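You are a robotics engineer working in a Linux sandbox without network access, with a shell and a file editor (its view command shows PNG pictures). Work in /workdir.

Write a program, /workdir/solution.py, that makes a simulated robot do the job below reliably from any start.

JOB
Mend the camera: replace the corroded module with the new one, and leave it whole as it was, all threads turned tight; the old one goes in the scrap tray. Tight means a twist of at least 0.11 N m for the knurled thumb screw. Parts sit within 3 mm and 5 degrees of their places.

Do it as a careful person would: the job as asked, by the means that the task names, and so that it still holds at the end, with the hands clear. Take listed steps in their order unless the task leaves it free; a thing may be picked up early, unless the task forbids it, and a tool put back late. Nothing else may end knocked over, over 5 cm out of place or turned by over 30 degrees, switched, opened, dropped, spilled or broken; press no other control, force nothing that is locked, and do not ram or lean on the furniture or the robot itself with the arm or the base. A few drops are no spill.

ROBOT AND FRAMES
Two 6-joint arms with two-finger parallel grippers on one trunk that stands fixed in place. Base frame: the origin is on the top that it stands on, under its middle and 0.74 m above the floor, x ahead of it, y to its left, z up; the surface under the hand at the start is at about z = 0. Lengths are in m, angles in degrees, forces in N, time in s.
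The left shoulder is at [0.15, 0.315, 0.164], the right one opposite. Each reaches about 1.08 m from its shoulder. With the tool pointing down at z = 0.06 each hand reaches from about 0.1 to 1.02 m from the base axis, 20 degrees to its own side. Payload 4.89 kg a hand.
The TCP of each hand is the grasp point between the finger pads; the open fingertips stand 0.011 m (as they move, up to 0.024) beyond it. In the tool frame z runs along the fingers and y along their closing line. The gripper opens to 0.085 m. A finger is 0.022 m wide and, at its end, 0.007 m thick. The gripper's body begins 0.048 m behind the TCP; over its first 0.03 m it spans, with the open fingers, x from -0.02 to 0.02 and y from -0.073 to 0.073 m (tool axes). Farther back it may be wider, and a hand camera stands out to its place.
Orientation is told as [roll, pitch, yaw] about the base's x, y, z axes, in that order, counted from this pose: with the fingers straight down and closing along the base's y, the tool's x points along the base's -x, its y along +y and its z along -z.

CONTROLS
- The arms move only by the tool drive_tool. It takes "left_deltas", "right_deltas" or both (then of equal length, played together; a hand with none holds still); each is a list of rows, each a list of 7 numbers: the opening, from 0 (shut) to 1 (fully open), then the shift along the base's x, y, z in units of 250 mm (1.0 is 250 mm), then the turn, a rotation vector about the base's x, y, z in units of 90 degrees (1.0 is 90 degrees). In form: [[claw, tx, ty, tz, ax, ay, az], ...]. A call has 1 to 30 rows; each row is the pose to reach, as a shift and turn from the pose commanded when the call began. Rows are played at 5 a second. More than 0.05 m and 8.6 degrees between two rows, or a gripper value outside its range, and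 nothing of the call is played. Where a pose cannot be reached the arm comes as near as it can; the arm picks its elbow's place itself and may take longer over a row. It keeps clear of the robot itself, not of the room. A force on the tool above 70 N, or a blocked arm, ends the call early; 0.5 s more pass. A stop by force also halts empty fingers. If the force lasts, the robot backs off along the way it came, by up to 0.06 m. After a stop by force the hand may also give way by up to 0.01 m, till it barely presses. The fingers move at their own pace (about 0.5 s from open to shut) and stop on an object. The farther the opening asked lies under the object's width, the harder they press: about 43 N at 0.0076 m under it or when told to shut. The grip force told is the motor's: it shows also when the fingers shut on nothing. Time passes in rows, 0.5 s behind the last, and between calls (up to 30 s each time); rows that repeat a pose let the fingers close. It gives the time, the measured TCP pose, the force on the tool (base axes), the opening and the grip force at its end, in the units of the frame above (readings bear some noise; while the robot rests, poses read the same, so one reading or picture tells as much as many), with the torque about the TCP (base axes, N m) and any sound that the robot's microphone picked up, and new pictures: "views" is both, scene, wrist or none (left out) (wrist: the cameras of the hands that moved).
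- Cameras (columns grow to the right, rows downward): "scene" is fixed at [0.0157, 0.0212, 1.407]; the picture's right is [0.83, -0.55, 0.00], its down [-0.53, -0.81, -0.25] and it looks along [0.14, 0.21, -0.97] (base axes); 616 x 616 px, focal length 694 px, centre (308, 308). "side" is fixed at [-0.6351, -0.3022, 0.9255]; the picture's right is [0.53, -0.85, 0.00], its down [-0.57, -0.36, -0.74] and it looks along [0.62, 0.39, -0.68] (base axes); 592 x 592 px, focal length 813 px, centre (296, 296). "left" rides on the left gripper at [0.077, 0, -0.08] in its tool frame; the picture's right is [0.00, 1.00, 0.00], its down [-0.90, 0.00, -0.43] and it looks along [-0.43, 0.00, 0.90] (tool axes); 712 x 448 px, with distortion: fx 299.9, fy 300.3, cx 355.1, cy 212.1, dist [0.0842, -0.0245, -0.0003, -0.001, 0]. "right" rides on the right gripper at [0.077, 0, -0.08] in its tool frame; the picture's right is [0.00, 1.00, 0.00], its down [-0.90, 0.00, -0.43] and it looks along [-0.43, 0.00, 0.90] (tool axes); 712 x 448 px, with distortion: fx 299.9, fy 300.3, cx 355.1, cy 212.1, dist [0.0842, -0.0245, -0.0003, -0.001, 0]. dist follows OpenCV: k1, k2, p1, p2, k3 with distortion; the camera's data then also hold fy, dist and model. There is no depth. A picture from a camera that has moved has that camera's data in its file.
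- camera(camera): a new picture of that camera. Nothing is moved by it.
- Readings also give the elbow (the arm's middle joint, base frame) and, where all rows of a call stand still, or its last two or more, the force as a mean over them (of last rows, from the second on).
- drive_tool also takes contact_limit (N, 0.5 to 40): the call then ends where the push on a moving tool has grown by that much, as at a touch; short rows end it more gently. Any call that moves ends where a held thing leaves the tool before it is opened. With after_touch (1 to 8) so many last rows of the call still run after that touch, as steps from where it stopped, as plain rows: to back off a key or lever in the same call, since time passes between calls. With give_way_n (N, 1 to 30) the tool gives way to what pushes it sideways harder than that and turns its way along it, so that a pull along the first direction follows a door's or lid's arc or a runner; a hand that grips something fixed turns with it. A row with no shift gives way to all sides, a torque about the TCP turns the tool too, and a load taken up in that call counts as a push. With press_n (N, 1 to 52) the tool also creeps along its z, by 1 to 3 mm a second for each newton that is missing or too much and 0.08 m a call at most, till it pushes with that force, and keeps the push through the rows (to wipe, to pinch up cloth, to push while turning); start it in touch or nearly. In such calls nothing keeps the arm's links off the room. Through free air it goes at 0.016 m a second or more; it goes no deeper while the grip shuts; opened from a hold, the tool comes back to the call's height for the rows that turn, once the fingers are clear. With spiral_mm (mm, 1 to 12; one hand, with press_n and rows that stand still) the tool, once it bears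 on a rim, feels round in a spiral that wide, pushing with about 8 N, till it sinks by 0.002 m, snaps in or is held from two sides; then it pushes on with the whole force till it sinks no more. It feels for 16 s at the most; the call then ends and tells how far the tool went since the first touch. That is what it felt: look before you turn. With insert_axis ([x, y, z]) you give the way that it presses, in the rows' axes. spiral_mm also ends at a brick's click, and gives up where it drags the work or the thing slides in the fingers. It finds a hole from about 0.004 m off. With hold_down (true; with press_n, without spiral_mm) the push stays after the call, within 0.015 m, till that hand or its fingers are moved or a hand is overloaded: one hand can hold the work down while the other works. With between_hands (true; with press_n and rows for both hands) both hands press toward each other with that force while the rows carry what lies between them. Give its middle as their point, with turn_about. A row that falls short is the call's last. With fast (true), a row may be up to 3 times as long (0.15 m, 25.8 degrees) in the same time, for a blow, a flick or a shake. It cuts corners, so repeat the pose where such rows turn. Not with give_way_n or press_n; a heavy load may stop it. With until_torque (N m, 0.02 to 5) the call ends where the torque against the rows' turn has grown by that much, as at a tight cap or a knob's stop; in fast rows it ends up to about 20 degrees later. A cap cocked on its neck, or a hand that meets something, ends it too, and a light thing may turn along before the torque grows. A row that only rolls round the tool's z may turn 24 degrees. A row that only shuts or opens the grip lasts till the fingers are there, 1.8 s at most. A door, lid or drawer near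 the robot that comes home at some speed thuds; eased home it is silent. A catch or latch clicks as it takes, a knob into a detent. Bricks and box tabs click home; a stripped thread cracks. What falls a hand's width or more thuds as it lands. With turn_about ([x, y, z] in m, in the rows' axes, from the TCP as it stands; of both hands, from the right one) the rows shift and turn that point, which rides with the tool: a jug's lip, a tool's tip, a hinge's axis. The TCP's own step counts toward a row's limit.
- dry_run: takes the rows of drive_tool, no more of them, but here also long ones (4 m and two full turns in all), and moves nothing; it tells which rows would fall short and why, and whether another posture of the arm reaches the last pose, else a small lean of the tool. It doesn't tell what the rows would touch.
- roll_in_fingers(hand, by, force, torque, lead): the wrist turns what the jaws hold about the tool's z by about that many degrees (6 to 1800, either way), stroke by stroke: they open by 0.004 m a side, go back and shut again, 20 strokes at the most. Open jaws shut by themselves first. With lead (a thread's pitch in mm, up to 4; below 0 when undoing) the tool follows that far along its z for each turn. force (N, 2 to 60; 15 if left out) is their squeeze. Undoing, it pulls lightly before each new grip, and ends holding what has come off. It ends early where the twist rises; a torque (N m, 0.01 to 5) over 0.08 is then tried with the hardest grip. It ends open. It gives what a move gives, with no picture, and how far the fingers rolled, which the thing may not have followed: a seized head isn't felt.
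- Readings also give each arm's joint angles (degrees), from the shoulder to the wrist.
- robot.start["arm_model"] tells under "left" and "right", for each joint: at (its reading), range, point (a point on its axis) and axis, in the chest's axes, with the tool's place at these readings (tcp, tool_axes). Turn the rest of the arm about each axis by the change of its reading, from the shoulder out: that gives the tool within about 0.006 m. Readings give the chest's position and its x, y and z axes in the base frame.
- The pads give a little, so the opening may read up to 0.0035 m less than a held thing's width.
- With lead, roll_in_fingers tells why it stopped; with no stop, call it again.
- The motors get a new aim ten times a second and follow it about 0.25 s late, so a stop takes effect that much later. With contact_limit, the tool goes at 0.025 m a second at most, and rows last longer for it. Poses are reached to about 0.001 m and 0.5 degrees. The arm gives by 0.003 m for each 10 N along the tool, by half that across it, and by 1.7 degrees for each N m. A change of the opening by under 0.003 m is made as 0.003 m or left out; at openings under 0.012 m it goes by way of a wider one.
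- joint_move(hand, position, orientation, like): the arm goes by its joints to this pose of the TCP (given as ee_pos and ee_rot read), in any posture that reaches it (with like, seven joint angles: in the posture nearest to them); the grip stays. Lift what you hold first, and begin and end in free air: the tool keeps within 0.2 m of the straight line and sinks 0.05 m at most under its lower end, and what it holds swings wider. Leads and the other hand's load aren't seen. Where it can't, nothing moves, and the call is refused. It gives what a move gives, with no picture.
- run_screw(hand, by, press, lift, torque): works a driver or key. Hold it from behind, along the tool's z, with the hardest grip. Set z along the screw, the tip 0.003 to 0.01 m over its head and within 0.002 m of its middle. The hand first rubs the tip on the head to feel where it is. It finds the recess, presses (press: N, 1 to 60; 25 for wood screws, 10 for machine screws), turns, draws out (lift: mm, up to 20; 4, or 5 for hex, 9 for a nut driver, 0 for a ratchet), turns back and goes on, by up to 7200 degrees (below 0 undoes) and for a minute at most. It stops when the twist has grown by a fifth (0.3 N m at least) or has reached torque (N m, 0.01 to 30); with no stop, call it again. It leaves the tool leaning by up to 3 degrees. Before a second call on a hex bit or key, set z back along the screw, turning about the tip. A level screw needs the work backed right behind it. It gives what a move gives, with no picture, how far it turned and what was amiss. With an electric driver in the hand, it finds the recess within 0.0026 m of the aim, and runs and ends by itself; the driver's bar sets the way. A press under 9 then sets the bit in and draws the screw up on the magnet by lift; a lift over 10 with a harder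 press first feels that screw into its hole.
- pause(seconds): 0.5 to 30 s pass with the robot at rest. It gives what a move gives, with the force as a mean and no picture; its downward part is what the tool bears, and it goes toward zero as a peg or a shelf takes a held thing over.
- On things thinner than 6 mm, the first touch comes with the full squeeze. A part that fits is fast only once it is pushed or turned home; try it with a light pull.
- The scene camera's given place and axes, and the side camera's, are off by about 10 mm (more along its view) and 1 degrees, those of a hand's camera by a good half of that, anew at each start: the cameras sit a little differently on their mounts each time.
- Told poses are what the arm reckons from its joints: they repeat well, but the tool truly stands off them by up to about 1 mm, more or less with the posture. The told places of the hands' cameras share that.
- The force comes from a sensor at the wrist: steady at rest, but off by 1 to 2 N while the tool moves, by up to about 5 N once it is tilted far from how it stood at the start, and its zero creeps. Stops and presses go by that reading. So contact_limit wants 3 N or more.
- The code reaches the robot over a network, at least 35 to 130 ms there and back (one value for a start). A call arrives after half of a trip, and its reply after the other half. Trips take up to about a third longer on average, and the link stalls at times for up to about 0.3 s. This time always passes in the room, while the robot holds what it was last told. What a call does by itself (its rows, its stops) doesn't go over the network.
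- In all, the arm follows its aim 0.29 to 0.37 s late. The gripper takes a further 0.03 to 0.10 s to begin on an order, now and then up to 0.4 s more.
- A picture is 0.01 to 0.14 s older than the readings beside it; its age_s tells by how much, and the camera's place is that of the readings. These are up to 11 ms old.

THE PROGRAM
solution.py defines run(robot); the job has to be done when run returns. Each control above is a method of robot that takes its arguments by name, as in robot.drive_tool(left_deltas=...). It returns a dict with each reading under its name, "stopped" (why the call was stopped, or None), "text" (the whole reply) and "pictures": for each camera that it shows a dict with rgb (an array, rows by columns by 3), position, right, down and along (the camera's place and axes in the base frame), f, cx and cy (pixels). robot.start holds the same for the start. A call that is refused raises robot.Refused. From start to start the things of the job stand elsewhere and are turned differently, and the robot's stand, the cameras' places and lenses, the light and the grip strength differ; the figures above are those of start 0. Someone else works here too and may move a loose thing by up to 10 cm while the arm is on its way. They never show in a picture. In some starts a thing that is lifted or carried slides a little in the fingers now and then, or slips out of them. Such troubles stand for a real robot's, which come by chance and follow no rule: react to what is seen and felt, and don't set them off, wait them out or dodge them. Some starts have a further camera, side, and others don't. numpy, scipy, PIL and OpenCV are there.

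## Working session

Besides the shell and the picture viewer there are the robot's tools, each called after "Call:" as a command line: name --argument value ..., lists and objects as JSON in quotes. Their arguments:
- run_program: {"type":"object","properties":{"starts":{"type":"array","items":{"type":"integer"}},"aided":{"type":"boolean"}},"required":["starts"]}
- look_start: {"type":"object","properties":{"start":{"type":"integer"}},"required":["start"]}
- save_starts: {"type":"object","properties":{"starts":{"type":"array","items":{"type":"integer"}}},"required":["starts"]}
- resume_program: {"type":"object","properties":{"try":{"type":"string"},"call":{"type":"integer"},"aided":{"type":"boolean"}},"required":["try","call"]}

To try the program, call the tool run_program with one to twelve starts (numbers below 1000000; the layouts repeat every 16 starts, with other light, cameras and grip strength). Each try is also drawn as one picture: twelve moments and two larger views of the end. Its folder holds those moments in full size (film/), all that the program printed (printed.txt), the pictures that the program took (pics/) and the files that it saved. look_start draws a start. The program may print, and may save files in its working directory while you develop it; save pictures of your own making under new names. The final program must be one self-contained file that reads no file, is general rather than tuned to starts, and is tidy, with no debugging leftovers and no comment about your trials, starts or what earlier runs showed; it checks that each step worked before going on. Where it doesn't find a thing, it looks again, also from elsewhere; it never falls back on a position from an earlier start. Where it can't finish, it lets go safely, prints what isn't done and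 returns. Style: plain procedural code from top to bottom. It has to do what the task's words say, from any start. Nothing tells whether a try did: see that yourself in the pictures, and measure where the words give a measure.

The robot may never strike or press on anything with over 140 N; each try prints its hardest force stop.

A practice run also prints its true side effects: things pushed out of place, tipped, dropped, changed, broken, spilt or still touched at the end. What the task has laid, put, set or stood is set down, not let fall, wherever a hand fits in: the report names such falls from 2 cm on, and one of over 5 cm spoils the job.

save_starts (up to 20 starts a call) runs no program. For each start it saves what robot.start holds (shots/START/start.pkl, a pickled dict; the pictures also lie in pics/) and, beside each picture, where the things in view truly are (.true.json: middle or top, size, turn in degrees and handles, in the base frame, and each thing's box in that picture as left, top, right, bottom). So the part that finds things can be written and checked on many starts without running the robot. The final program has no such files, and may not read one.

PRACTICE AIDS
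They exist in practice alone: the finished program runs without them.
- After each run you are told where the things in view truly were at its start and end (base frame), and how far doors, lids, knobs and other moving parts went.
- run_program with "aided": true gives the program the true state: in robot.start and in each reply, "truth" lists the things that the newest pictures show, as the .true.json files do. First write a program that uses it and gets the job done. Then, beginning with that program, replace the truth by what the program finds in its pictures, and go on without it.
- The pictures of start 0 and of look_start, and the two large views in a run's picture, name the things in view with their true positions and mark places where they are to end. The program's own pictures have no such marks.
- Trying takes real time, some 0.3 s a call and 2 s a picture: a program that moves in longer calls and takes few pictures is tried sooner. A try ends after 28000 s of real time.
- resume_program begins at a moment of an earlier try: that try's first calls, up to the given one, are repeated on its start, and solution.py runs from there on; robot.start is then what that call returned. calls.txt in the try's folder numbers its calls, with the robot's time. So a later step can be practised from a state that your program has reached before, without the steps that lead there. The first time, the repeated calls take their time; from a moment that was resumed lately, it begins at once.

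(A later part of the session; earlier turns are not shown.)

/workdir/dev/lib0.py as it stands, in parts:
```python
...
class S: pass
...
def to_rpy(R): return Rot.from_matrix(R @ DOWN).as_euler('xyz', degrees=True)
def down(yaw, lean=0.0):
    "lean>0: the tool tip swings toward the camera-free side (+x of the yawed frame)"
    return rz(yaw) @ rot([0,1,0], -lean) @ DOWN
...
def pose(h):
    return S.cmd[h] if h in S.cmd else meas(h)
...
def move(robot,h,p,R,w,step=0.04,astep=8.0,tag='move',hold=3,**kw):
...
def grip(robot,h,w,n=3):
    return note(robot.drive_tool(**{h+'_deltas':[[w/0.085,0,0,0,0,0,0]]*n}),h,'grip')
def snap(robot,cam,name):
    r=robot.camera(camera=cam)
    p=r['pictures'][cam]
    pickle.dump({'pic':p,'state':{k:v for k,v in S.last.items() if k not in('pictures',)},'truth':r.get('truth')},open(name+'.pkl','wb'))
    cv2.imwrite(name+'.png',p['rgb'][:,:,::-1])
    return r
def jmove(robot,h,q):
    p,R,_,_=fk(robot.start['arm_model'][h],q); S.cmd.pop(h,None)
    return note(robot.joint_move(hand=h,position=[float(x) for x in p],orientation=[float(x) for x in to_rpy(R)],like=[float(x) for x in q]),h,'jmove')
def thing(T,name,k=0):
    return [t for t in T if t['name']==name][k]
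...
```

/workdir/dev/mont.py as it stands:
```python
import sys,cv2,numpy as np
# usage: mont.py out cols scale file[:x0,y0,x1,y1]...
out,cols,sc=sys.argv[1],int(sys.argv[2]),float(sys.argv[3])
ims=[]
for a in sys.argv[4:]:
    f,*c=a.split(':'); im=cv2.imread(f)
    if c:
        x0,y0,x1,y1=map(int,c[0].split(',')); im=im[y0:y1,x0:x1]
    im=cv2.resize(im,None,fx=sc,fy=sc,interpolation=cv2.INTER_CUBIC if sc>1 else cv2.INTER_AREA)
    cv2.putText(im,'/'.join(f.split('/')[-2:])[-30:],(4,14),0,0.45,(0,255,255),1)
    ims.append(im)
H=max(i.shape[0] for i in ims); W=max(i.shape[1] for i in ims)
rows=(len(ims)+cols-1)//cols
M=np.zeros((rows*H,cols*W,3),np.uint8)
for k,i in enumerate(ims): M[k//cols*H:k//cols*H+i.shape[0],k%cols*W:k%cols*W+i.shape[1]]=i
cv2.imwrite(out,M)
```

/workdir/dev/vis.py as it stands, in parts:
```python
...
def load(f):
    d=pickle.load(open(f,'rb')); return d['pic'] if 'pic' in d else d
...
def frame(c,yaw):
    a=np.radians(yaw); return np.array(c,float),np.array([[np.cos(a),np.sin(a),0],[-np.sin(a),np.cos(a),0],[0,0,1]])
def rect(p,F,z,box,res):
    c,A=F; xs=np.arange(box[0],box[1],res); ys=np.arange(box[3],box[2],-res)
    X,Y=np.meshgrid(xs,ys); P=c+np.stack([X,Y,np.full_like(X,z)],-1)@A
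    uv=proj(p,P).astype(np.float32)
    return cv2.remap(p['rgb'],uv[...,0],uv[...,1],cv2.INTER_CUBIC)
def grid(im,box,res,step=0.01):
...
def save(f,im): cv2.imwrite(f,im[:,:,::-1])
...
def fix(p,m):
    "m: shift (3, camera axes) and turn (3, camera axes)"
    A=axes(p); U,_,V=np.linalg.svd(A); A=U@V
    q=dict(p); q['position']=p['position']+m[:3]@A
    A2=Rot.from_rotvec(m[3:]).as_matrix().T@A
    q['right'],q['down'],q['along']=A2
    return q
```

```bash
cd /workdir/runs/006_start1; grep -A5 "^grip" printed.txt | grep -v "  T " | cut -c1-150 | grep -v "w 0.085" | head -50; python3 ../../dev/mont.py /tmp/a.png 3 0.66 cover_pre.png cover_held.png cover_put.png shr0.png shr1.png shroud_held.png shroud_put.png rin0.png rin1.png ring_held.png ring_put.png mod0.png mod1.png module_held.png sock.png
```

```text
grip t 288.4 [0.2244, -0.2704, 0.0656] [0.1, 0.4, -44.8] F [-0.2, 0.0, 0.8] T [0.02, 0.07, 0.0] w 0.058 gf 40.2 q7 20.9 
move t 289.4 [0.2245, -0.2704, 0.0685] [0.1, 0.4, -44.8] F [0.2, -0.1, -1.1] T [0.01, 0.03, -0.01] w 0.058 gf 40.6 q7 20.9 
move t 290.3 [0.2243, -0.2705, 0.0709] [0.1, 0.4, -44.8] F [-0.1, -0.1, -1.3] T [0.01, -0.01, 0.0] w 0.058 gf 40.6 q7 20.9 
move t 291.2 [0.2245, -0.2707, 0.074] [0.1, 0.4, -44.8] F [-0.1, -0.2, -1.6] T [0.04, -0.01, 0.0] w 0.058 gf 40.4 q7 20.9 
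move t 292.2 [0.2245, -0.2705, 0.0775] [0.1, 0.4, -44.8] F [-0.2, -0.2, -1.2] T [0.02, -0.03, 0.0] w 0.058 gf 40.5 q7 20.9 
move t 294.3 [0.2243, -0.2704, 0.1156] [0.1, 0.4, -44.8] F [0.2, 0.1, -1.5] T [-0.02, 0.03, -0.01] w 0.058 gf 40.7 q7 20.9 
--
grip t 304.2 [0.1473, -0.0648, 0.0315] [0.1, 0.4, -44.8] F [-0.3, -0.2, 0.5] T [0.03, -0.05, 0.01] w 0.0744 gf 0.1 q7 19.2 
move t 305.9 [0.1469, -0.0654, 0.1099] [-0.4, 0.0, -45.2] F [0.1, 0.4, -0.2] T [-0.04, 0.03, -0.01] w 0.0744 gf 0.1 q7 18.8 
--
grip t 329.9 [0.2243, -0.27, 0.0674] [0.0, -0.1, -45.0] F [0.4, 0.3, 0.3] T [-0.04, 0.08, 0.01] w 0.0499 gf 36.0 q7 20.7 
move t 330.9 [0.2243, -0.27, 0.0701] [0.0, -0.1, -45.0] F [0.1, 0.1, 0.0] T [-0.01, 0.03, 0.01] w 0.0499 gf 36.5 q7 20.7 
move t 331.8 [0.2243, -0.2699, 0.0732] [0.0, -0.1, -45.0] F [0.5, 0.0, -0.1] T [0.01, 0.08, -0.01] w 0.0499 gf 37.2 q7 20.7 
move t 332.8 [0.2243, -0.2703, 0.0762] [0.0, -0.1, -45.0] F [0.3, 0.1, 0.2] T [-0.01, 0.06, -0.01] w 0.0499 gf 36.6 q7 20.7 
move t 333.7 [0.2243, -0.2701, 0.0794] [0.0, -0.1, -45.0] F [0.7, 0.1, -0.1] T [-0.02, 0.11, -0.01] w 0.0499 gf 35.7 q7 20.7 
move t 335.8 [0.2244, -0.2699, 0.1169] [0.0, -0.1, -45.0] F [0.0, 0.1, -0.6] T [0.0, 0.0, -0.01] w 0.0499 gf 36.2 q7 20.7 
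--
grip t 345.4 [0.2602, -0.1495, 0.0395] [0.4, 0.0, -45.0] F [0.3, 0.1, 0.7] T [-0.02, 0.05, 0.01] w 0.066 gf 0.1 q7 12.9 
move t 347.1 [0.2602, -0.1493, 0.1098] [0.1, 0.2, -45.0] F [0.0, 0.0, 0.0] T [-0.01, 0.01, 0.0] w 0.066 gf 0.0 q7 12.8 
grip t 348.7 [0.2601, -0.1493, 0.1097] [0.2, 0.2, -45.0] F [0.4, 0.0, 0.0] T [-0.01, 0.06, -0.01] w 0.0848 gf 0.0 q7 12.8 
--
grip t 370.6 [0.2249, -0.2702, 0.0702] [-0.1, 0.2, -45.1] F [-0.1, 0.2, 0.9] T [-0.03, -0.03, 0.01] w 0.038 gf 36.3 q7 20.5 
move t 371.5 [0.2246, -0.2702, 0.0734] [-0.1, 0.2, -45.1] F [0.1, 0.1, 0.2] T [0.0, 0.03, 0.01] w 0.038 gf 36.3 q7 20.5 
move t 372.5 [0.2249, -0.2702, 0.0762] [-0.1, 0.2, -45.1] F [0.0, 0.0, 0.0] T [0.03, 0.02, 0.01] w 0.038 gf 35.5 q7 20.5 
move t 373.4 [0.2249, -0.2702, 0.0794] [-0.1, 0.2, -45.1] F [0.1, 0.1, -0.1] T [-0.02, 0.02, 0.01] w 0.038 gf 36.0 q7 20.5 
move t 374.3 [0.2249, -0.2702, 0.0822] [-0.1, 0.2, -45.1] F [0.0, 0.0, 0.2] T [0.01, 0.01, 0.0] w 0.038 gf 36.1 q7 20.5 
move t 376.5 [0.2248, -0.2697, 0.1203] [-0.1, 0.2, -45.1] F [0.3, -0.1, 0.0] T [0.03, 0.06, -0.01] w 0.038 gf 35.8 q7 20.5 
--
grip t 386.3 [0.3947, -0.2697, 0.023] [0.0, 0.2, -45.1] F [0.3, -0.4, 0.8] T [0.05, 0.05, 0.01] w 0.0541 gf 0.0 q7 8.9 
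move t 388.2 [0.3946, -0.2697, 0.1102] [0.0, 0.2, -45.1] F [0.3, -0.1, -0.1] T [0.02, 0.05, 0.0] w 0.0541 gf 0.0 q7 8.9 
--
grip t 411.7 [0.2252, -0.2708, 0.0612] [-0.1, 0.0, -44.9] F [0.4, -0.3, 0.6] T [0.04, 0.06, 0.0] w 0.0299 gf 36.5 q7 20.8 
move t 412.7 [0.2252, -0.2707, 0.0612] [-0.1, 0.0, -44.9] F [0.9, -1.0, -7.5] T [-0.08, 0.03, 0.01] w 0.0299 gf 36.0 q7 20.8 
move t 413.6 [0.225, -0.2704, 0.0619] [-0.1, 0.0, -44.9] F [0.8, -1.3, -13.8] T [0.01, 0.04, 0.01] w 0.0299 gf 36.7 q7 20.8 
move t 414.6 [0.2251, -0.2709, 0.0704] [-0.1, -0.1, -44.9] F [0.2, -0.2, -0.2] T [0.03, 0.05, 0.0] w 0.0299 gf 35.9 q7 20.8 
    | heard: pop
move t 415.5 [0.225, -0.2706, 0.0728] [-0.1, 0.0, -44.9] F [0.6, 0.2, -0.1] T [-0.02, 0.1, 0.0] w 0.0299 gf 36.2 q7 20.8 
```

View /tmp/a.png

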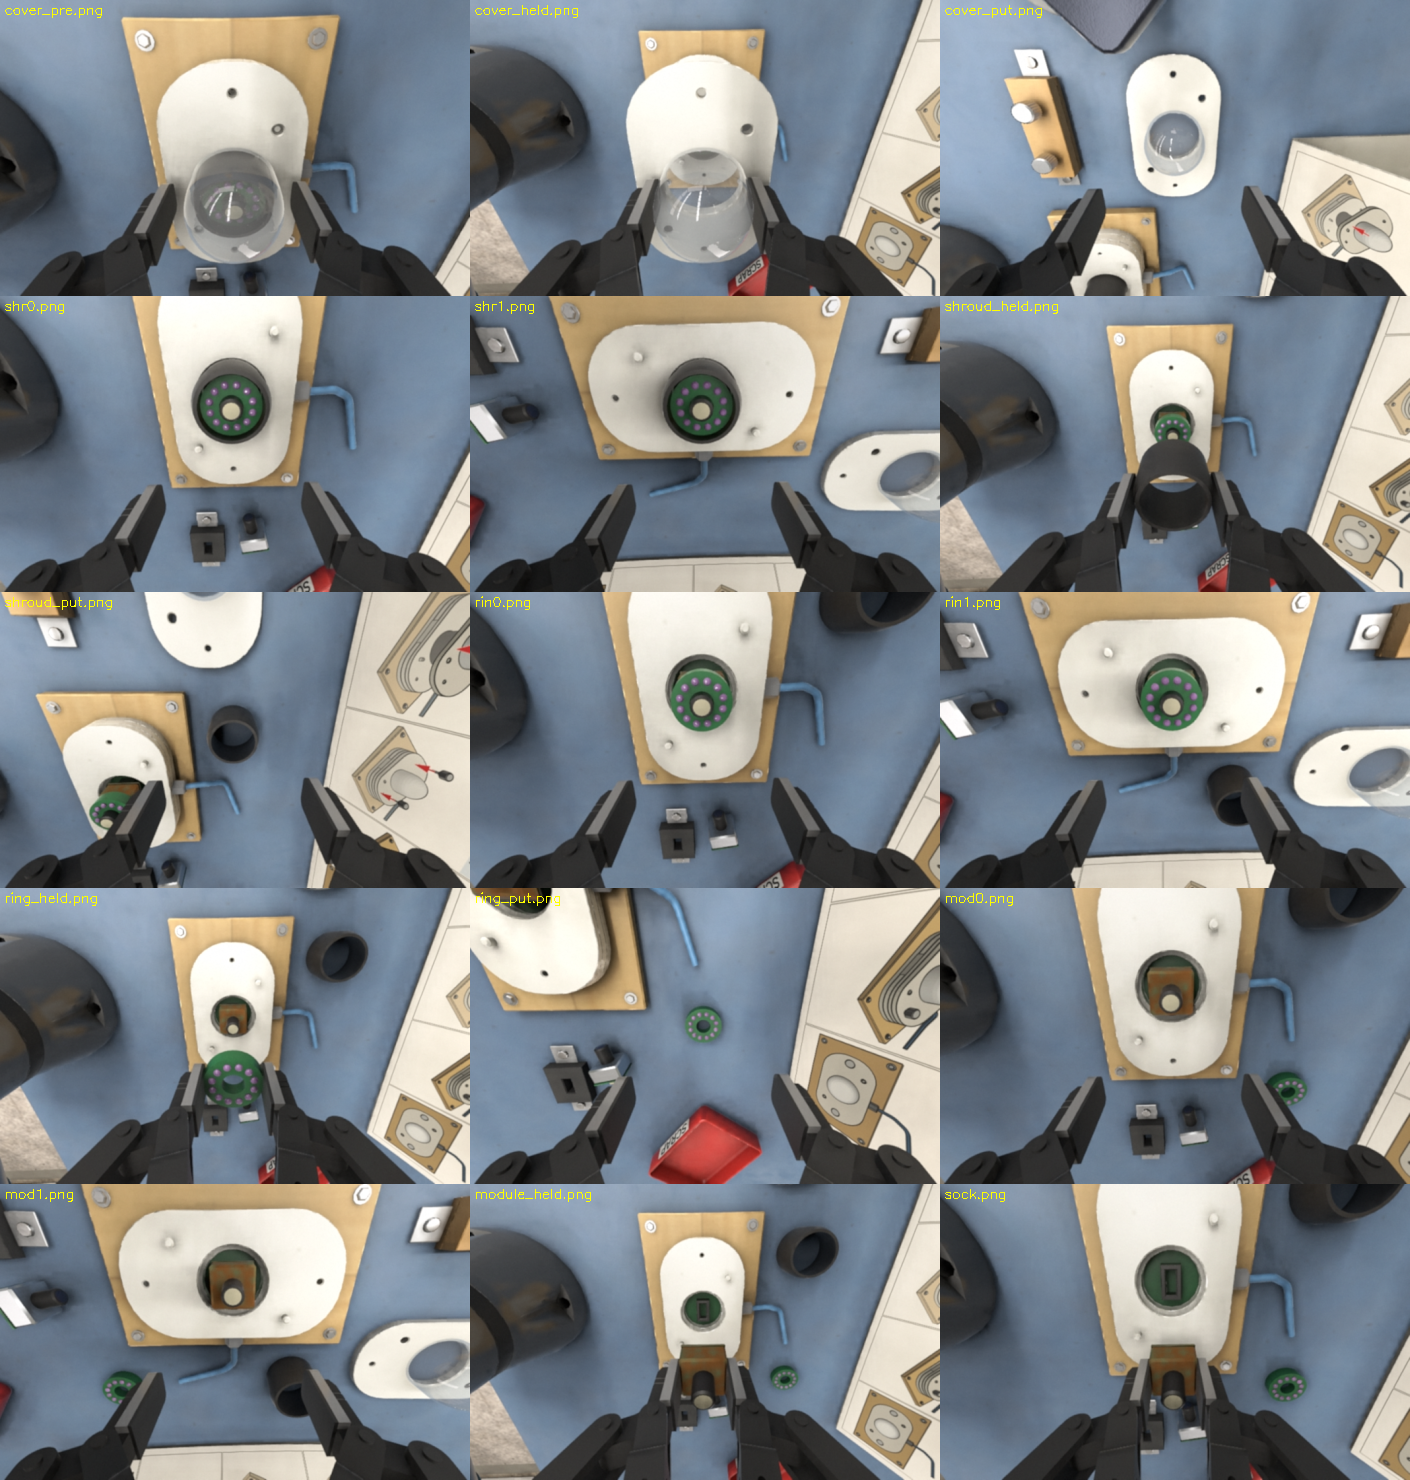

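```bash
cd /workdir/dev; python3 -c "
from vis import *
m=np.load('m1.npy')
# shift the camera along the tool axis so that heights are true
up=np.array([0,-0.4292,-0.9032]); m[:3]+=0.0055*up; np.save('m1z.npy',m); print(m)
r='../runs/006_start1/'; s='../runs/004_start1/'
L=lambda f: fix(load(f+'.pkl'),m)
F=frame([.2249,-.2705,0],-45)
box=(-.035,.035,-.035,.035); res=0.0002
g=lambda im:(255*(im/255.)**0.7).astype(np.uint8)
R=lambda f,z,F=F: grid(g(rect(L(f),F,z,box,res)),box,res)
G=frame(F[0]+np.array([0.2,-0.03,0])@F[1],-45)
M=frame([.35,-.369,0],146)
save('/tmp/a.png',np.vstack([np.hstack([R(r+'sock',0.034),R(r+'sock',0.028),R(r+'mod0',0.048),R(r+'mod1',0.048)]),
np.hstack([R(r+'rin0',0.058),R(r+'shr0',0.064),R(s+'c3',0.012,G),R(s+'c4',0.012,G)]),
np.hstack([R(s+'c4',0.03,M),R(s+'c4',0.015,M),R(s+'c5',0.03,M),R(s+'c5',0.015,M)])]))
"
```

```text
[ 0.00143767 -0.00941535 -0.00873249  0.00717904 -0.00055621  0.01793036]
```

View /tmp/a.png

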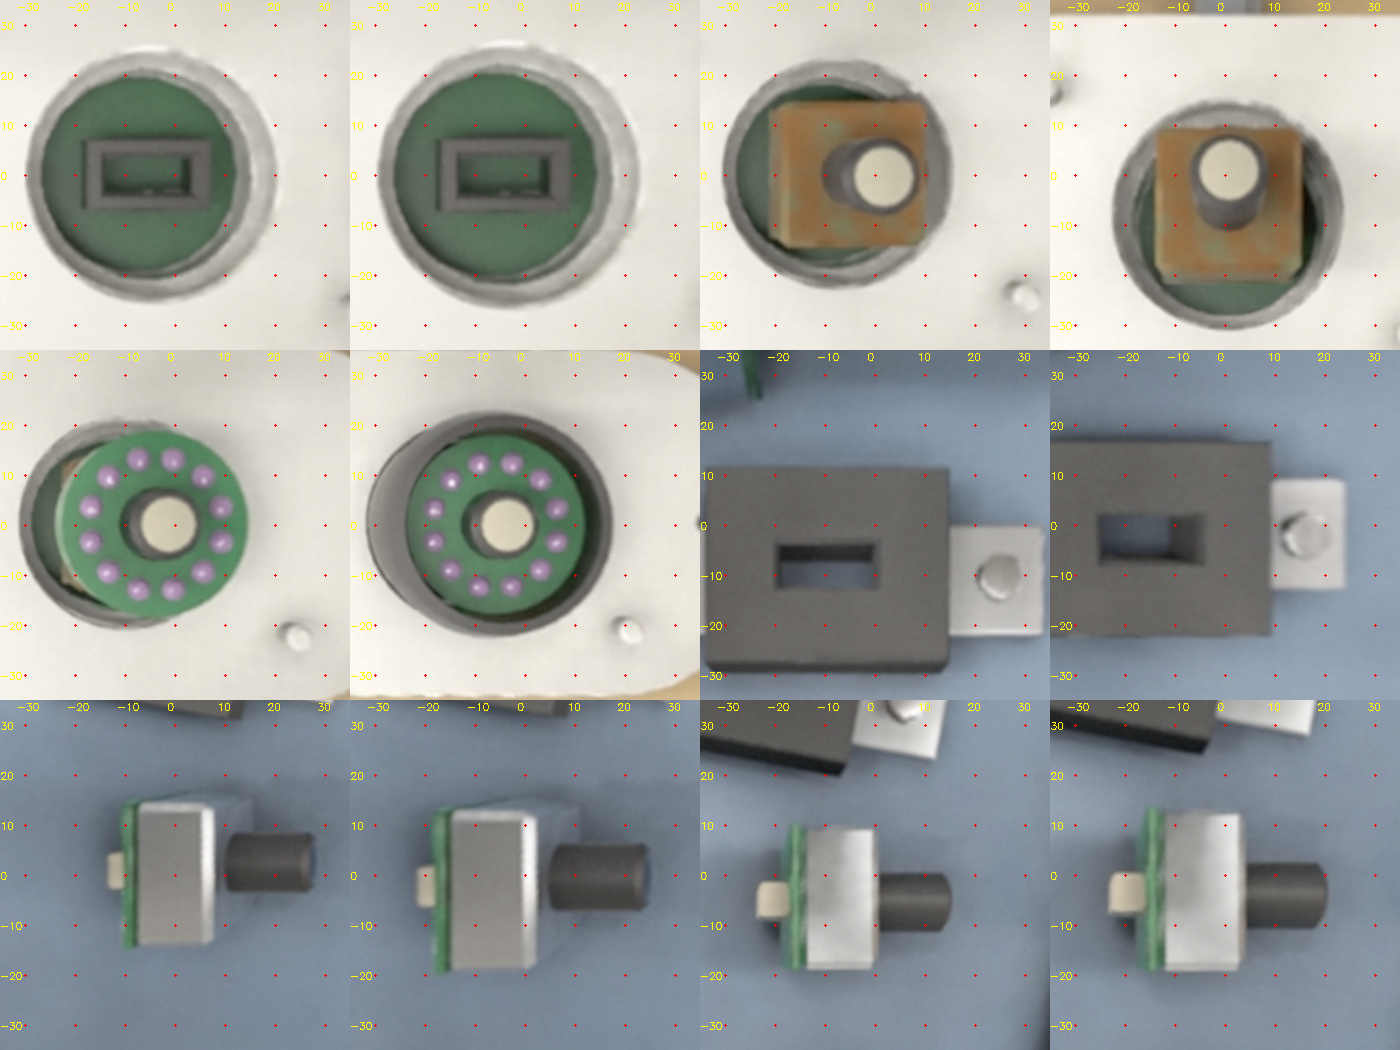

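```bash
cd /workdir/dev; cat > v1.py <<'EOF'
from vis import *
m=np.load('m1.npy')
up=np.array([0,0.4292,-0.9032]); m[:3]+=0.0055*up; np.save('m1z.npy',m); print(m)
r='../runs/006_start1/'; s='../runs/004_start1/'
L=lambda f: fix(load(f+'.pkl'),m)
F=frame([.2249,-.2705,0],-45)
box=(-.035,.035,-.035,.035); res=0.0002
g=lambda im:(255*(im/255.)**0.7).astype(np.uint8)
R=lambda f,z,F=F: grid(g(rect(L(f),F,z,box,res)),box,res)
G=frame(F[0]+np.array([0.19,-0.033,0])@F[1],-45)
M=frame([.35,-.369,0],146)
save('/tmp/a.png',np.vstack([np.hstack([R(r+'sock',0.034),R(r+'sock',0.028),R(r+'mod0',0.048),R(r+'mod1',0.048)]),
np.hstack([R(r+'rin0',0.058),R(r+'shr0',0.064),R(s+'c3',0.012,G),R(s+'c4',0.012,G)]),
np.hstack([R(s+'c4',0.03,M),R(s+'c4',0.015,M),R(s+'c5',0.03,M),R(s+'c5',0.015,M)])]))
EOF
python3 v1.py
```

```text
[ 0.00143767 -0.00469415 -0.00873249  0.00717904 -0.00055621  0.01793036]
```

View /tmp/a.png

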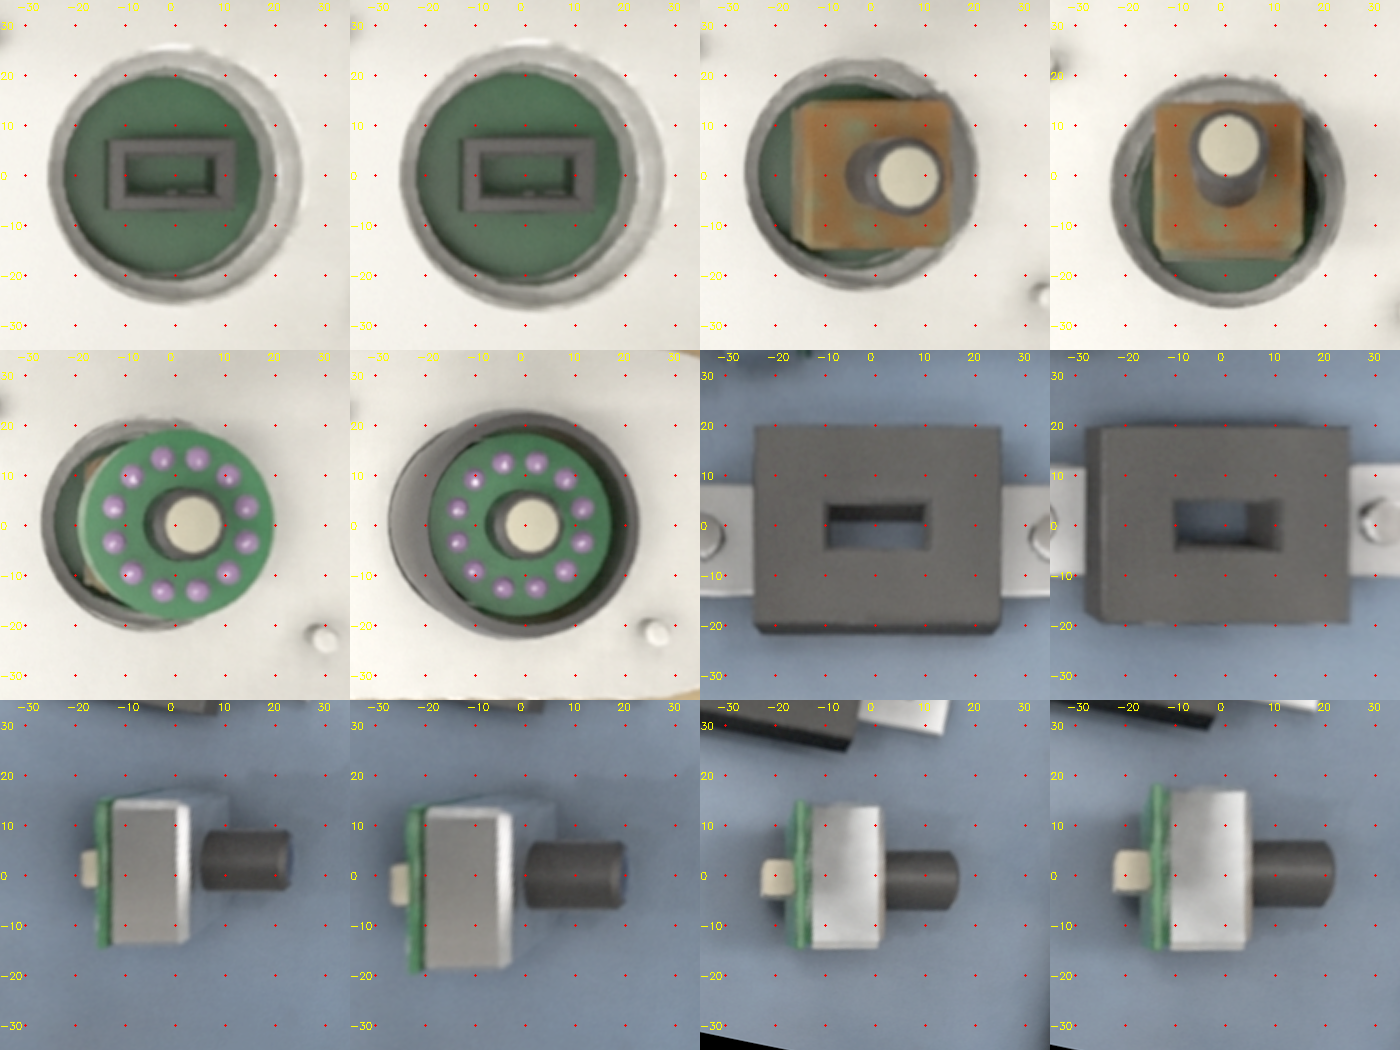

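```bash
cd /workdir/dev; cat > e6.py <<'EOF'
def run(robot):
    S.last=robot.start
    T=robot.start['truth']
    c=np.array(thing(T,'dome cover')['centre'])
    h,o=('left','right') if c[1]<0 else ('right','left'); s=1 if h=='left' else -1
    t0=time.time()
    try: jmove(robot,o,[-165,-10,0,60,50,90,-100])
    except robot.Refused as e: print(e)
    p,R=pose(h)
    move(robot,h,[p[0],p[1],0.36],R,0.085)
    snap(robot,'scene','scene'); snap(robot,'side','side')
    for k,(x,y,z,yaw) in enumerate([(0.2,-0.0,0.33,-90),(0.17,-0.0,0.33,-170),(0.15,-0.15,0.33,-180),(0.15,0.15,0.33,-150),(0.25,-0.25,0.33,-90),(0.25,-0.25,0.33,0)]):
        p,R=pose(h); y0=to_rpy(R)[2]
        move(robot,h,[x,s*y,z],down(s*yaw),0.085); snap(robot,h,f'm{k}')
    print(time.time()-t0)
EOF
cat lib0.py e6.py > ../solution.py
```

```text
(no output)
```

Call:
run_program --starts '[15,2,0,8]' --aided true

```text
start 15: the program ran to its end; ended at 25 s after 16 calls; force stops 0; side effects: none; picture: runs/007_start15/film.png
truly, at the start (base frame, m): infrared lamp ring middle [0.032, -0.15, 0.053], turned 90.0 degrees; lens shroud middle [0.032, -0.15, 0.046], turned 90.0 degrees; dome cover middle [0.032, -0.15, 0.062], turned 90.0 degrees; new module middle [-0.063, 0.101, 0.015], turned 125.0 degrees; knurled thumb screw middle [0.032, -0.212, 0.043], turned 90.0 degrees; knurled thumb screw middle [0.032, -0.088, 0.043], turned 90.0 degrees; corroded module middle [0.032, -0.15, 0.045], turned 90.0 degrees; scrap top [0.206, -0.02, 0.004], turned 63.0 degrees; scrap tray middle [0.206, -0.02, 0.013], turned 63.0 degrees
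truly, at the end (base frame, m): infrared lamp ring middle [0.032, -0.15, 0.053], turned 90.0 degrees; lens shroud middle [0.032, -0.15, 0.046], turned 90.0 degrees; dome cover middle [0.032, -0.15, 0.062], turned 90.0 degrees; new module middle [-0.063, 0.101, 0.015], turned 125.0 degrees; knurled thumb screw middle [0.032, -0.212, 0.043], turned 90.0 degrees; knurled thumb screw middle [0.032, -0.088, 0.043], turned 90.0 degrees; corroded module middle [0.032, -0.15, 0.045], turned 90.0 degrees; scrap top [0.206, -0.02, 0.004], turned 63.0 degrees; scrap tray middle [0.206, -0.02, 0.013], turned 63.0 degrees
jmove t 3.3 [-0.2203, -0.6339, 0.5924] [0.1, -0.3, -64.7] F [0.2, -0.6, -0.6] T [0.1, 0.03, 0.0] w 0.0851 gf 0.1 q7 -100.5 
move t 5.1 [0.4746, -0.0153, 0.3598] [0.0, 0.0, 0.0] F [0.1, -0.6, -0.2] T [0.1, 0.0, 0.01] w 0.0851 gf 0.0 q7 33.5 
move t 8.9 [0.2008, -0.0001, 0.3299] [-0.2, -0.1, -89.9] F [0.5, -0.2, 0.1] T [0.04, 0.06, 0.01] w 0.0851 gf 0.1 q7 -36.1 
move t 12.4 [0.1701, 0.0002, 0.3301] [-0.1, 0.0, -169.7] F [0.5, -0.7, -0.2] T [0.1, 0.05, 0.01] w 0.0851 gf 0.0 q7 -112.4 
move t 14.5 [0.15, -0.15, 0.3298] [0.2, 0.2, 179.9] F [0.4, -0.2, 0.4] T [0.03, 0.06, 0.0] w 0.0851 gf 0.0 q7 -112.5 
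move t 17.4 [0.1504, 0.15, 0.3297] [0.0, -0.1, -150.0] F [-0.4, -0.8, -0.2] T [0.1, -0.07, 0.0] w 0.0851 gf 0.1 q7 -106.6 
move t 20.9 [0.2507, -0.2498, 0.3297] [-0.2, 0.2, -89.8] F [0.0, -0.1, 0.0] T [0.01, 0.0, 0.0] w 0.0851 gf 0.1 q7 -26.8 
move t 24.6 [0.2507, -0.2498, 0.3301] [-0.1, 0.2, -0.2] F [0.1, -0.5, -0.5] T [0.08, 0.02, 0.01] w 0.0851 gf 0.1 q7 62.8 
22.267246961593628

start 2: the program ran to its end; ended at 26 s after 16 calls; force stops 0; side effects: none; picture: runs/007_start2/film.png
truly, at the start (base frame, m): infrared lamp ring middle [0.118, 0.2, 0.053], turned -90.0 degrees; lens shroud middle [0.118, 0.2, 0.046], turned -90.0 degrees; dome cover middle [0.118, 0.2, 0.062], turned -90.0 degrees; new module middle [-0.049, 0.156, 0.015], turned -163.0 degrees; knurled thumb screw middle [0.118, 0.262, 0.043], turned -90.0 degrees; knurled thumb screw middle [0.118, 0.138, 0.043], turned -90.0 degrees; corroded module middle [0.118, 0.2, 0.045], turned -90.0 degrees; scrap top [0.221, -0.018, 0.004], turned -16.0 degrees; leaflet middle [0.353, 0.314, 0.133], turned -70.0 degrees
truly, at the end (base frame, m): infrared lamp ring middle [0.118, 0.2, 0.053], turned -90.0 degrees; lens shroud middle [0.118, 0.2, 0.046], turned -90.0 degrees; dome cover middle [0.118, 0.2, 0.062], turned -90.0 degrees; new module middle [-0.049, 0.156, 0.015], turned -163.0 degrees; knurled thumb screw middle [0.118, 0.262, 0.043], turned -90.0 degrees; knurled thumb screw middle [0.118, 0.138, 0.043], turned -90.0 degrees; corroded module middle [0.118, 0.2, 0.045], turned -90.0 degrees; scrap top [0.221, -0.018, 0.004], turned -16.0 degrees; leaflet middle [0.353, 0.314, 0.133], turned -70.0 degrees; scrap tray middle [0.221, -0.018, 0.013],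 turned -16.0 degrees
jmove t 4.2 [-0.221, 0.6337, 0.5922] [-0.2, 0.0, 64.8] F [0.8, 0.5, -0.5] T [-0.06, 0.12, 0.04] w 0.0853 gf 0.1 q7 -100.2 
    | head pan, tilt: [17.5, 68.8]
move t 5.9 [0.513, -0.282, 0.3598] [0.0, 0.0, 0.0] F [0.0, -0.2, -0.4] T [0.03, 0.0, -0.01] w 0.0853 gf 0.1 q7 0.5 
    | head pan, tilt: [17.5, 68.8]
move t 9.9 [0.1995, 0.0005, 0.33] [0.0, 0.1, 90.0] F [-0.3, 0.2, 0.1] T [-0.03, -0.04, 0.01] w 0.0853 gf 0.1 q7 -35.9 
    | head pan, tilt: [17.5, 68.8]
move t 13.5 [0.1701, 0.0, 0.3298] [0.1, 0.3, 169.8] F [0.3, 0.7, 0.4] T [-0.09, 0.03, 0.0] w 0.0853 gf 0.1 q7 -112.3 
    | head pan, tilt: [17.5, 68.8]
move t 15.7 [0.1497, 0.1502, 0.33] [0.0, -0.1, 180.0] F [-0.5, 0.6, 0.1] T [-0.07, -0.08, 0.01] w 0.0853 gf 0.0 q7 -112.4 
    | head pan, tilt: [17.5, 68.8]
move t 18.7 [0.1501, -0.15, 0.3299] [-0.2, 0.1, 150.2] F [-0.4, -0.5, 0.3] T [0.07, -0.04, -0.01] w 0.0853 gf 0.1 q7 -106.7 
    | head pan, tilt: [17.5, 68.8]
move t 22.4 [0.2498, 0.2501, 0.3299] [0.0, 0.1, 90.3] F [0.0, -0.4, 0.3] T [0.05, 0.0, 0.01] w 0.0853 gf 0.1 q7 -27.2 
    | head pan, tilt: [17.5, 68.8]
move t 26.2 [0.2499, 0.2501, 0.3306] [-0.1, 0.1, 0.0] F [0.1, 0.5, 0.3] T [-0.06, 0.01, 0.0] w 0.0853 gf 0.0 q7 63.1 
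    | head pan, tilt: [17.5, 68.8]
22.824769735336304

start 0: the program ran to its end; ended at 25 s after 16 calls; force stops 0; side effects: none; picture: runs/007_start0/film.png
truly, at the start (base frame, m): infrared lamp ring middle [0.154, 0.199, 0.053], turned -135.0 degrees; lens shroud middle [0.154, 0.199, 0.046], turned -135.0 degrees; dome cover middle [0.154, 0.199, 0.062], turned -135.0 degrees; new module middle [0.107, 0.282, 0.015], turned -72.0 degrees; knurled thumb screw middle [0.198, 0.243, 0.043], turned -135.0 degrees; knurled thumb screw middle [0.11, 0.156, 0.043], turned -135.0 degrees; corroded module middle [0.154, 0.199, 0.045], turned -135.0 degrees; scrap top [0.06, -0.107, 0.004], turned -136.0 degrees; leaflet middle [0.41, -0.006, 0.133], turned -128.0 degrees
truly, at the end (base frame, m): infrared lamp ring middle [0.154, 0.199, 0.053], turned -135.0 degrees; lens shroud middle [0.154, 0.199, 0.046], turned -135.0 degrees; dome cover middle [0.154, 0.199, 0.062], turned -135.0 degrees; new module middle [0.107, 0.282, 0.015], turned -72.0 degrees; knurled thumb screw middle [0.198, 0.243, 0.043], turned -135.0 degrees; knurled thumb screw middle [0.11, 0.156, 0.043], turned -135.0 degrees; corroded module middle [0.154, 0.199, 0.045], turned -135.0 degrees; scrap top [0.06, -0.107, 0.004], turned -136.0 degrees; leaflet middle [0.41, -0.006, 0.133], turned -128.0 degrees
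jmove t 3.4 [-0.2206, 0.6342, 0.5924] [-0.1, -0.2, 65.0] F [0.0, 0.4, -0.3] T [-0.03, -0.01, -0.01] w 0.0853 gf 0.1 q7 -100.1 
move t 4.9 [0.3867, 0.0353, 0.3599] [0.0, 0.0, 0.0] F [-1.0, 0.2, -0.1] T [0.0, -0.12, 0.0] w 0.0853 gf 0.1 q7 40.5 
move t 8.8 [0.1999, -0.0003, 0.33] [-0.1, -0.2, 90.0] F [-0.1, 0.2, 0.7] T [-0.01, -0.02, -0.01] w 0.0853 gf 0.0 q7 -36.0 
move t 12.5 [0.1699, -0.0001, 0.3298] [-0.2, -0.1, 169.8] F [0.1, 0.0, 0.0] T [0.01, 0.01, 0.01] w 0.0853 gf 0.0 q7 -112.5 
move t 14.7 [0.1501, 0.1495, 0.3299] [0.1, -0.1, -179.9] F [-0.4, -0.3, 0.0] T [0.05, -0.05, -0.01] w 0.0853 gf 0.0 q7 -112.5 
move t 17.7 [0.1494, -0.1498, 0.3299] [0.0, 0.0, 150.0] F [-0.5, 1.0, 0.9] T [-0.13, -0.06, 0.0] w 0.0853 gf 0.1 q7 -106.3 
move t 21.3 [0.25, 0.2497, 0.3299] [-0.2, -0.1, 90.2] F [-0.5, -0.1, -0.1] T [0.01, -0.06, -0.01] w 0.0853 gf 0.0 q7 -27.1 
move t 25.1 [0.2501, 0.2498, 0.3301] [-0.2, -0.1, -0.1] F [-0.2, -0.1, 0.6] T [0.04, 0.0, -0.02] w 0.0853 gf 0.1 q7 63.3 
22.068678379058838

start 8: the program ran to its end; ended at 26 s after 16 calls; force stops 0; side effects: none; picture: runs/007_start8/film.png
truly, at the start (base frame, m): infrared lamp ring middle [0.19, -0.235, 0.053], turned -45.0 degrees; lens shroud middle [0.19, -0.235, 0.046], turned -45.0 degrees; dome cover middle [0.19, -0.235, 0.062], turned -45.0 degrees; new module middle [0.162, -0.467, 0.015], turned 56.0 degrees; knurled thumb screw middle [0.146, -0.191, 0.043], turned -45.0 degrees; knurled thumb screw middle [0.233, -0.279, 0.043], turned -45.0 degrees; corroded module middle [0.19, -0.235, 0.045], turned -45.0 degrees; scrap top [0.464, -0.325, 0.004], turned -44.0 degrees; leaflet middle [0.448, 0.015, 0.133], turned -61.0 degrees; scrap tray middle [0.464, -0.325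, 0.013], turned -44.0 degrees
truly, at the end (base frame, m): infrared lamp ring middle [0.19, -0.235, 0.053], turned -45.0 degrees; lens shroud middle [0.19, -0.235, 0.046], turned -45.0 degrees; dome cover middle [0.19, -0.235, 0.062], turned -45.0 degrees; new module middle [0.162, -0.467, 0.015], turned 56.0 degrees; knurled thumb screw middle [0.146, -0.191, 0.043], turned -45.0 degrees; knurled thumb screw middle [0.233, -0.279, 0.043], turned -45.0 degrees; corroded module middle [0.19, -0.235, 0.045], turned -45.0 degrees; scrap top [0.464, -0.325, 0.004], turned -44.0 degrees; scrap tray middle [0.464, -0.325, 0.013], turned -44.0 degrees; leaflet middle [0.448, 0.015, 0.133], turned -61.0 degrees
jmove t 4.8 [-0.221, -0.6338, 0.5924] [0.1, 0.0, -64.8] F [0.2, 0.1, 0.9] T [-0.01, 0.02, 0.0] w 0.0852 gf 0.1 q7 -100.2 
move t 6.3 [0.4654, -0.0912, 0.36] [-0.1, 0.0, 0.0] F [-0.2, 0.1, -0.3] T [0.01, -0.01, -0.01] w 0.0852 gf 0.0 q7 39.7 
move t 10.2 [0.2003, 0.0001, 0.3299] [0.1, -0.1, -90.1] F [-0.2, 0.5, 0.6] T [-0.06, -0.03, 0.0] w 0.0852 gf 0.1 q7 -36.2 
move t 13.8 [0.1704, 0.0002, 0.3299] [0.1, 0.0, -170.0] F [0.3, 0.5, 0.0] T [-0.05, 0.05, -0.01] w 0.0852 gf 0.0 q7 -112.7 
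move t 15.9 [0.1504, -0.1498, 0.33] [-0.2, -0.2, -179.9] F [-0.3, 1.1, 0.3] T [-0.17, -0.01, 0.01] w 0.0852 gf 0.1 q7 -112.4 
move t 18.9 [0.1503, 0.1499, 0.3302] [0.1, -0.1, -149.9] F [0.2, 0.1, -0.7] T [-0.01, 0.05, 0.0] w 0.0852 gf 0.0 q7 -106.6 
move t 22.4 [0.2501, -0.25, 0.3301] [0.0, 0.0, -90.2] F [0.0, 0.6, 0.1] T [-0.09, 0.03, -0.02] w 0.0852 gf 0.1 q7 -27.1 
move t 26.2 [0.25, -0.2501, 0.3299] [0.1, 0.0, 0.0] F [0.1, 0.6, -0.1] T [-0.08, 0.02, -0.01] w 0.0852 gf 0.1 q7 63.1 
24.103351593017578
```

```bash
cd /workdir/runs; ls -l --time-style=full-iso 00[789]*/printed.txt 010*/printed.txt 00[789]*/solution.py 010*/solution.py | cut -c35-
```

```text
-12-29 13:36:14.009906318 +0000 007_start0/printed.txt
-12-29 13:35:51.118182188 +0000 007_start0/solution.py
-12-29 13:36:14.953906357 +0000 007_start15/printed.txt
-12-29 13:35:51.961578082 +0000 007_start15/solution.py
-12-29 13:36:15.297906372 +0000 007_start2/printed.txt
-12-29 13:35:51.751720811 +0000 007_start2/solution.py
-12-29 13:36:16.401906418 +0000 007_start8/printed.txt
-12-29 13:35:51.540752501 +0000 007_start8/solution.pyls: cannot access '010*/printed.txt': No such file or directory
ls: cannot access '010*/solution.py': No such file or directory
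```

```bash
cd /workdir/runs; python3 ../dev/mont.py /tmp/a.png 3 0.66 007_start15/m0.png 007_start15/m1.png 007_start15/m2.png 007_start15/m3.png 007_start2/m1.png 007_start2/m2.png 007_start0/m2.png 007_start0/m4.png 007_start8/m5.png;  python3 ../dev/mont.py /tmp/b.png 4 0.58 007_start{15,2,0,8}/scene.png 007_start{15,2,0,8}/side.png
```

```text
(no output)
```

View /tmp/a.png

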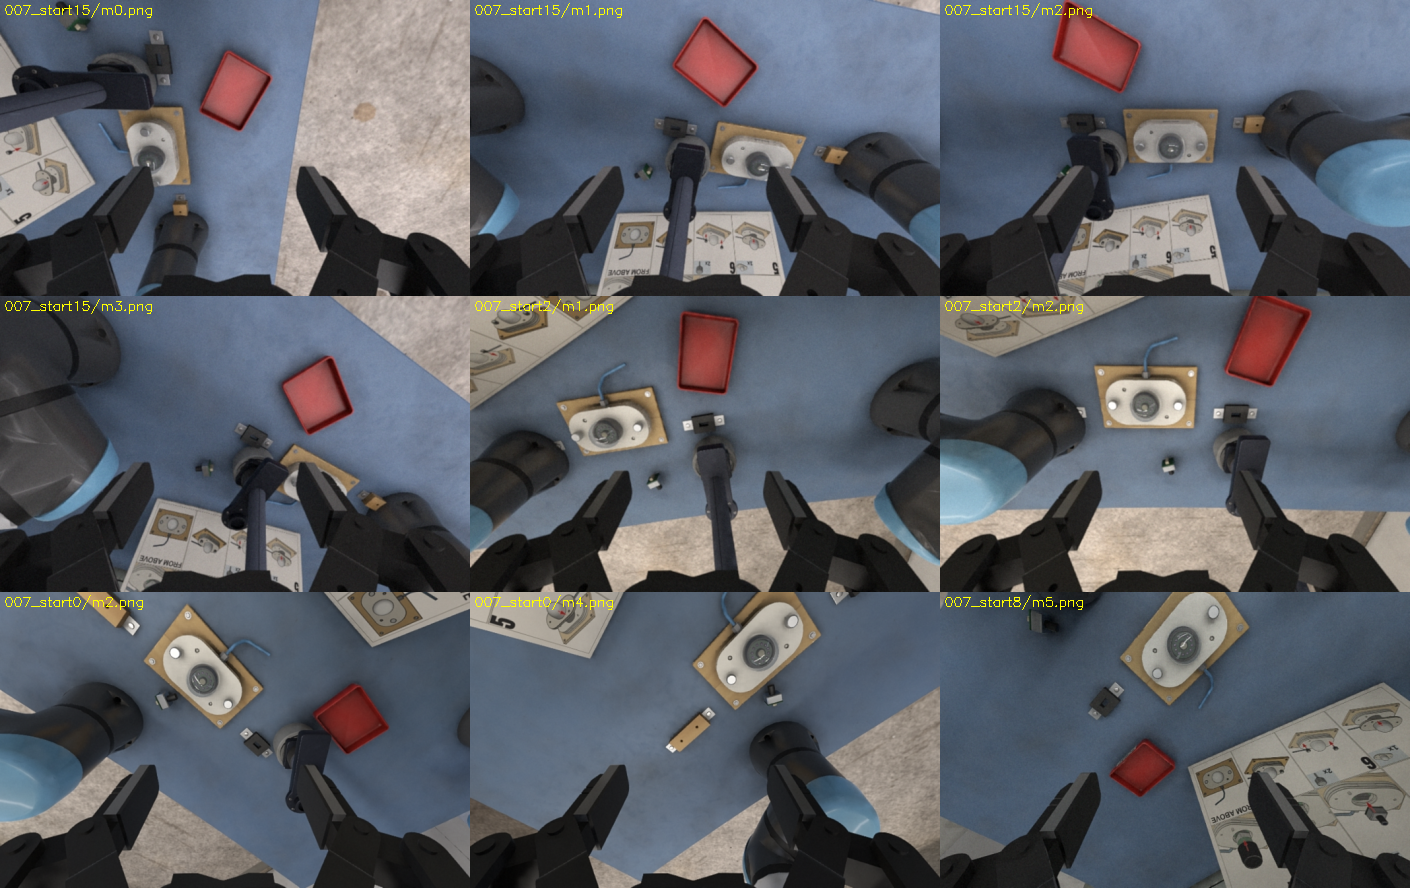

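View /tmp/b.png

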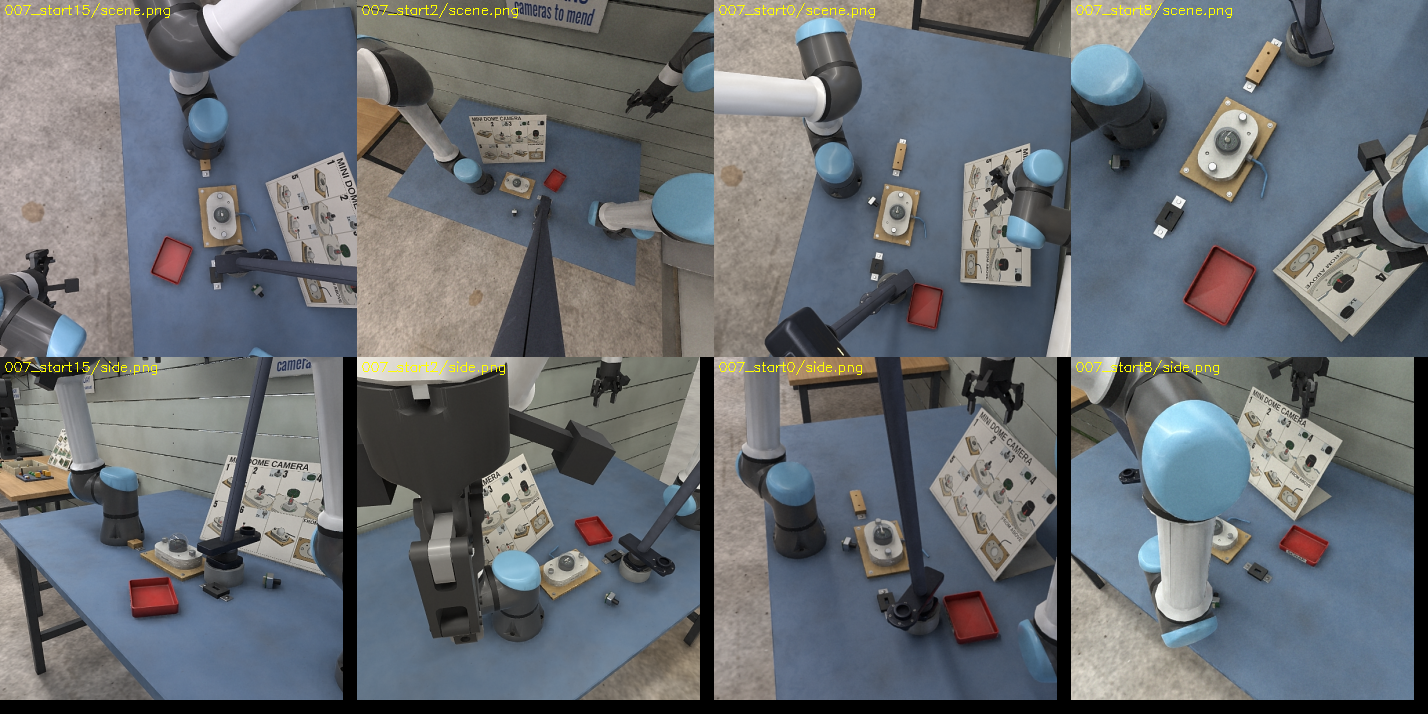

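```bash
cd /workdir/dev; cat > e7.py <<'EOF'
def campose(pos,yaw,lean):
    R=down(yaw,lean); return np.array(pos)-R@[0.077,0,-0.08],R
def run(robot):
    S.last=robot.start
    move(robot,'right',[0.55,-0.25,0.25],down(0),0.085)
    move(robot,'left',*campose([0.55,0.05,0.33],-90,64.6),0.085); snap(robot,'left','g0')
    move(robot,'right',[0.55,-0.25,0.25],down(90),0.085); snap(robot,'left','g1')
    grip(robot,'right',0.026); snap(robot,'left','g2')
    move(robot,'right',[0.55,-0.5,0.3],down(0),0.085)
    move(robot,'left',*campose([0.4,0.05,0.25],-135,40),0.085)
    move(robot,'left',*campose([0.33,0.0,0.16],-179.9,55),0.085); snap(robot,'left','g3')
    move(robot,'left',*campose([0.25,0.15,0.2],-150,45),0.085); snap(robot,'left','g4')
    move(robot,'left',[0.3,-0.05,0.25],down(-90),0.026)
    jmove(robot,'right',[-165,-10,0,60,50,90,-100])
    out=[]
    rng=np.random.default_rng(0)
    for i in range(330):
        c=np.array([[0,0],[0.06,-0.42]][i%3==2]); a=np.radians(rng.uniform(-125,110) if i%3!=2 else rng.uniform(-50,110)); z=rng.choice([0.03,0.05,0.07,0.1,0.15]); yaw=rng.uniform(-200,100); w=rng.choice([0.026,0.06])
        u=np.array([np.cos(a),np.sin(a)])
        p0,R0=pose('left')
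        pts=[np.r_[c+0.24*u+[0.1,0],0.2],np.r_[c+0.22*u,z]]+[np.r_[c+r*u,z] for r in np.arange(0.2,0.02,-0.01)]
        rows=[[w/0.085,*map(float,(p-p0)/0.25),0,0,float(yaw+90)/90] for p in pts]
        try: t=robot.dry_run(left_deltas=rows)['text']
        except robot.Refused as e: t='refused '+str(e)
        out.append((pts,yaw,w,t))
        if i<12: print(np.round(pts[1],2),round(yaw),w,t)
    pickle.dump((out,{k:v for k,v in S.last.items() if k!='pictures'}),open('dry.pkl','wb'))
EOF
cat lib0.py e7.py > ../solution.py
```

```text
(no output)
```

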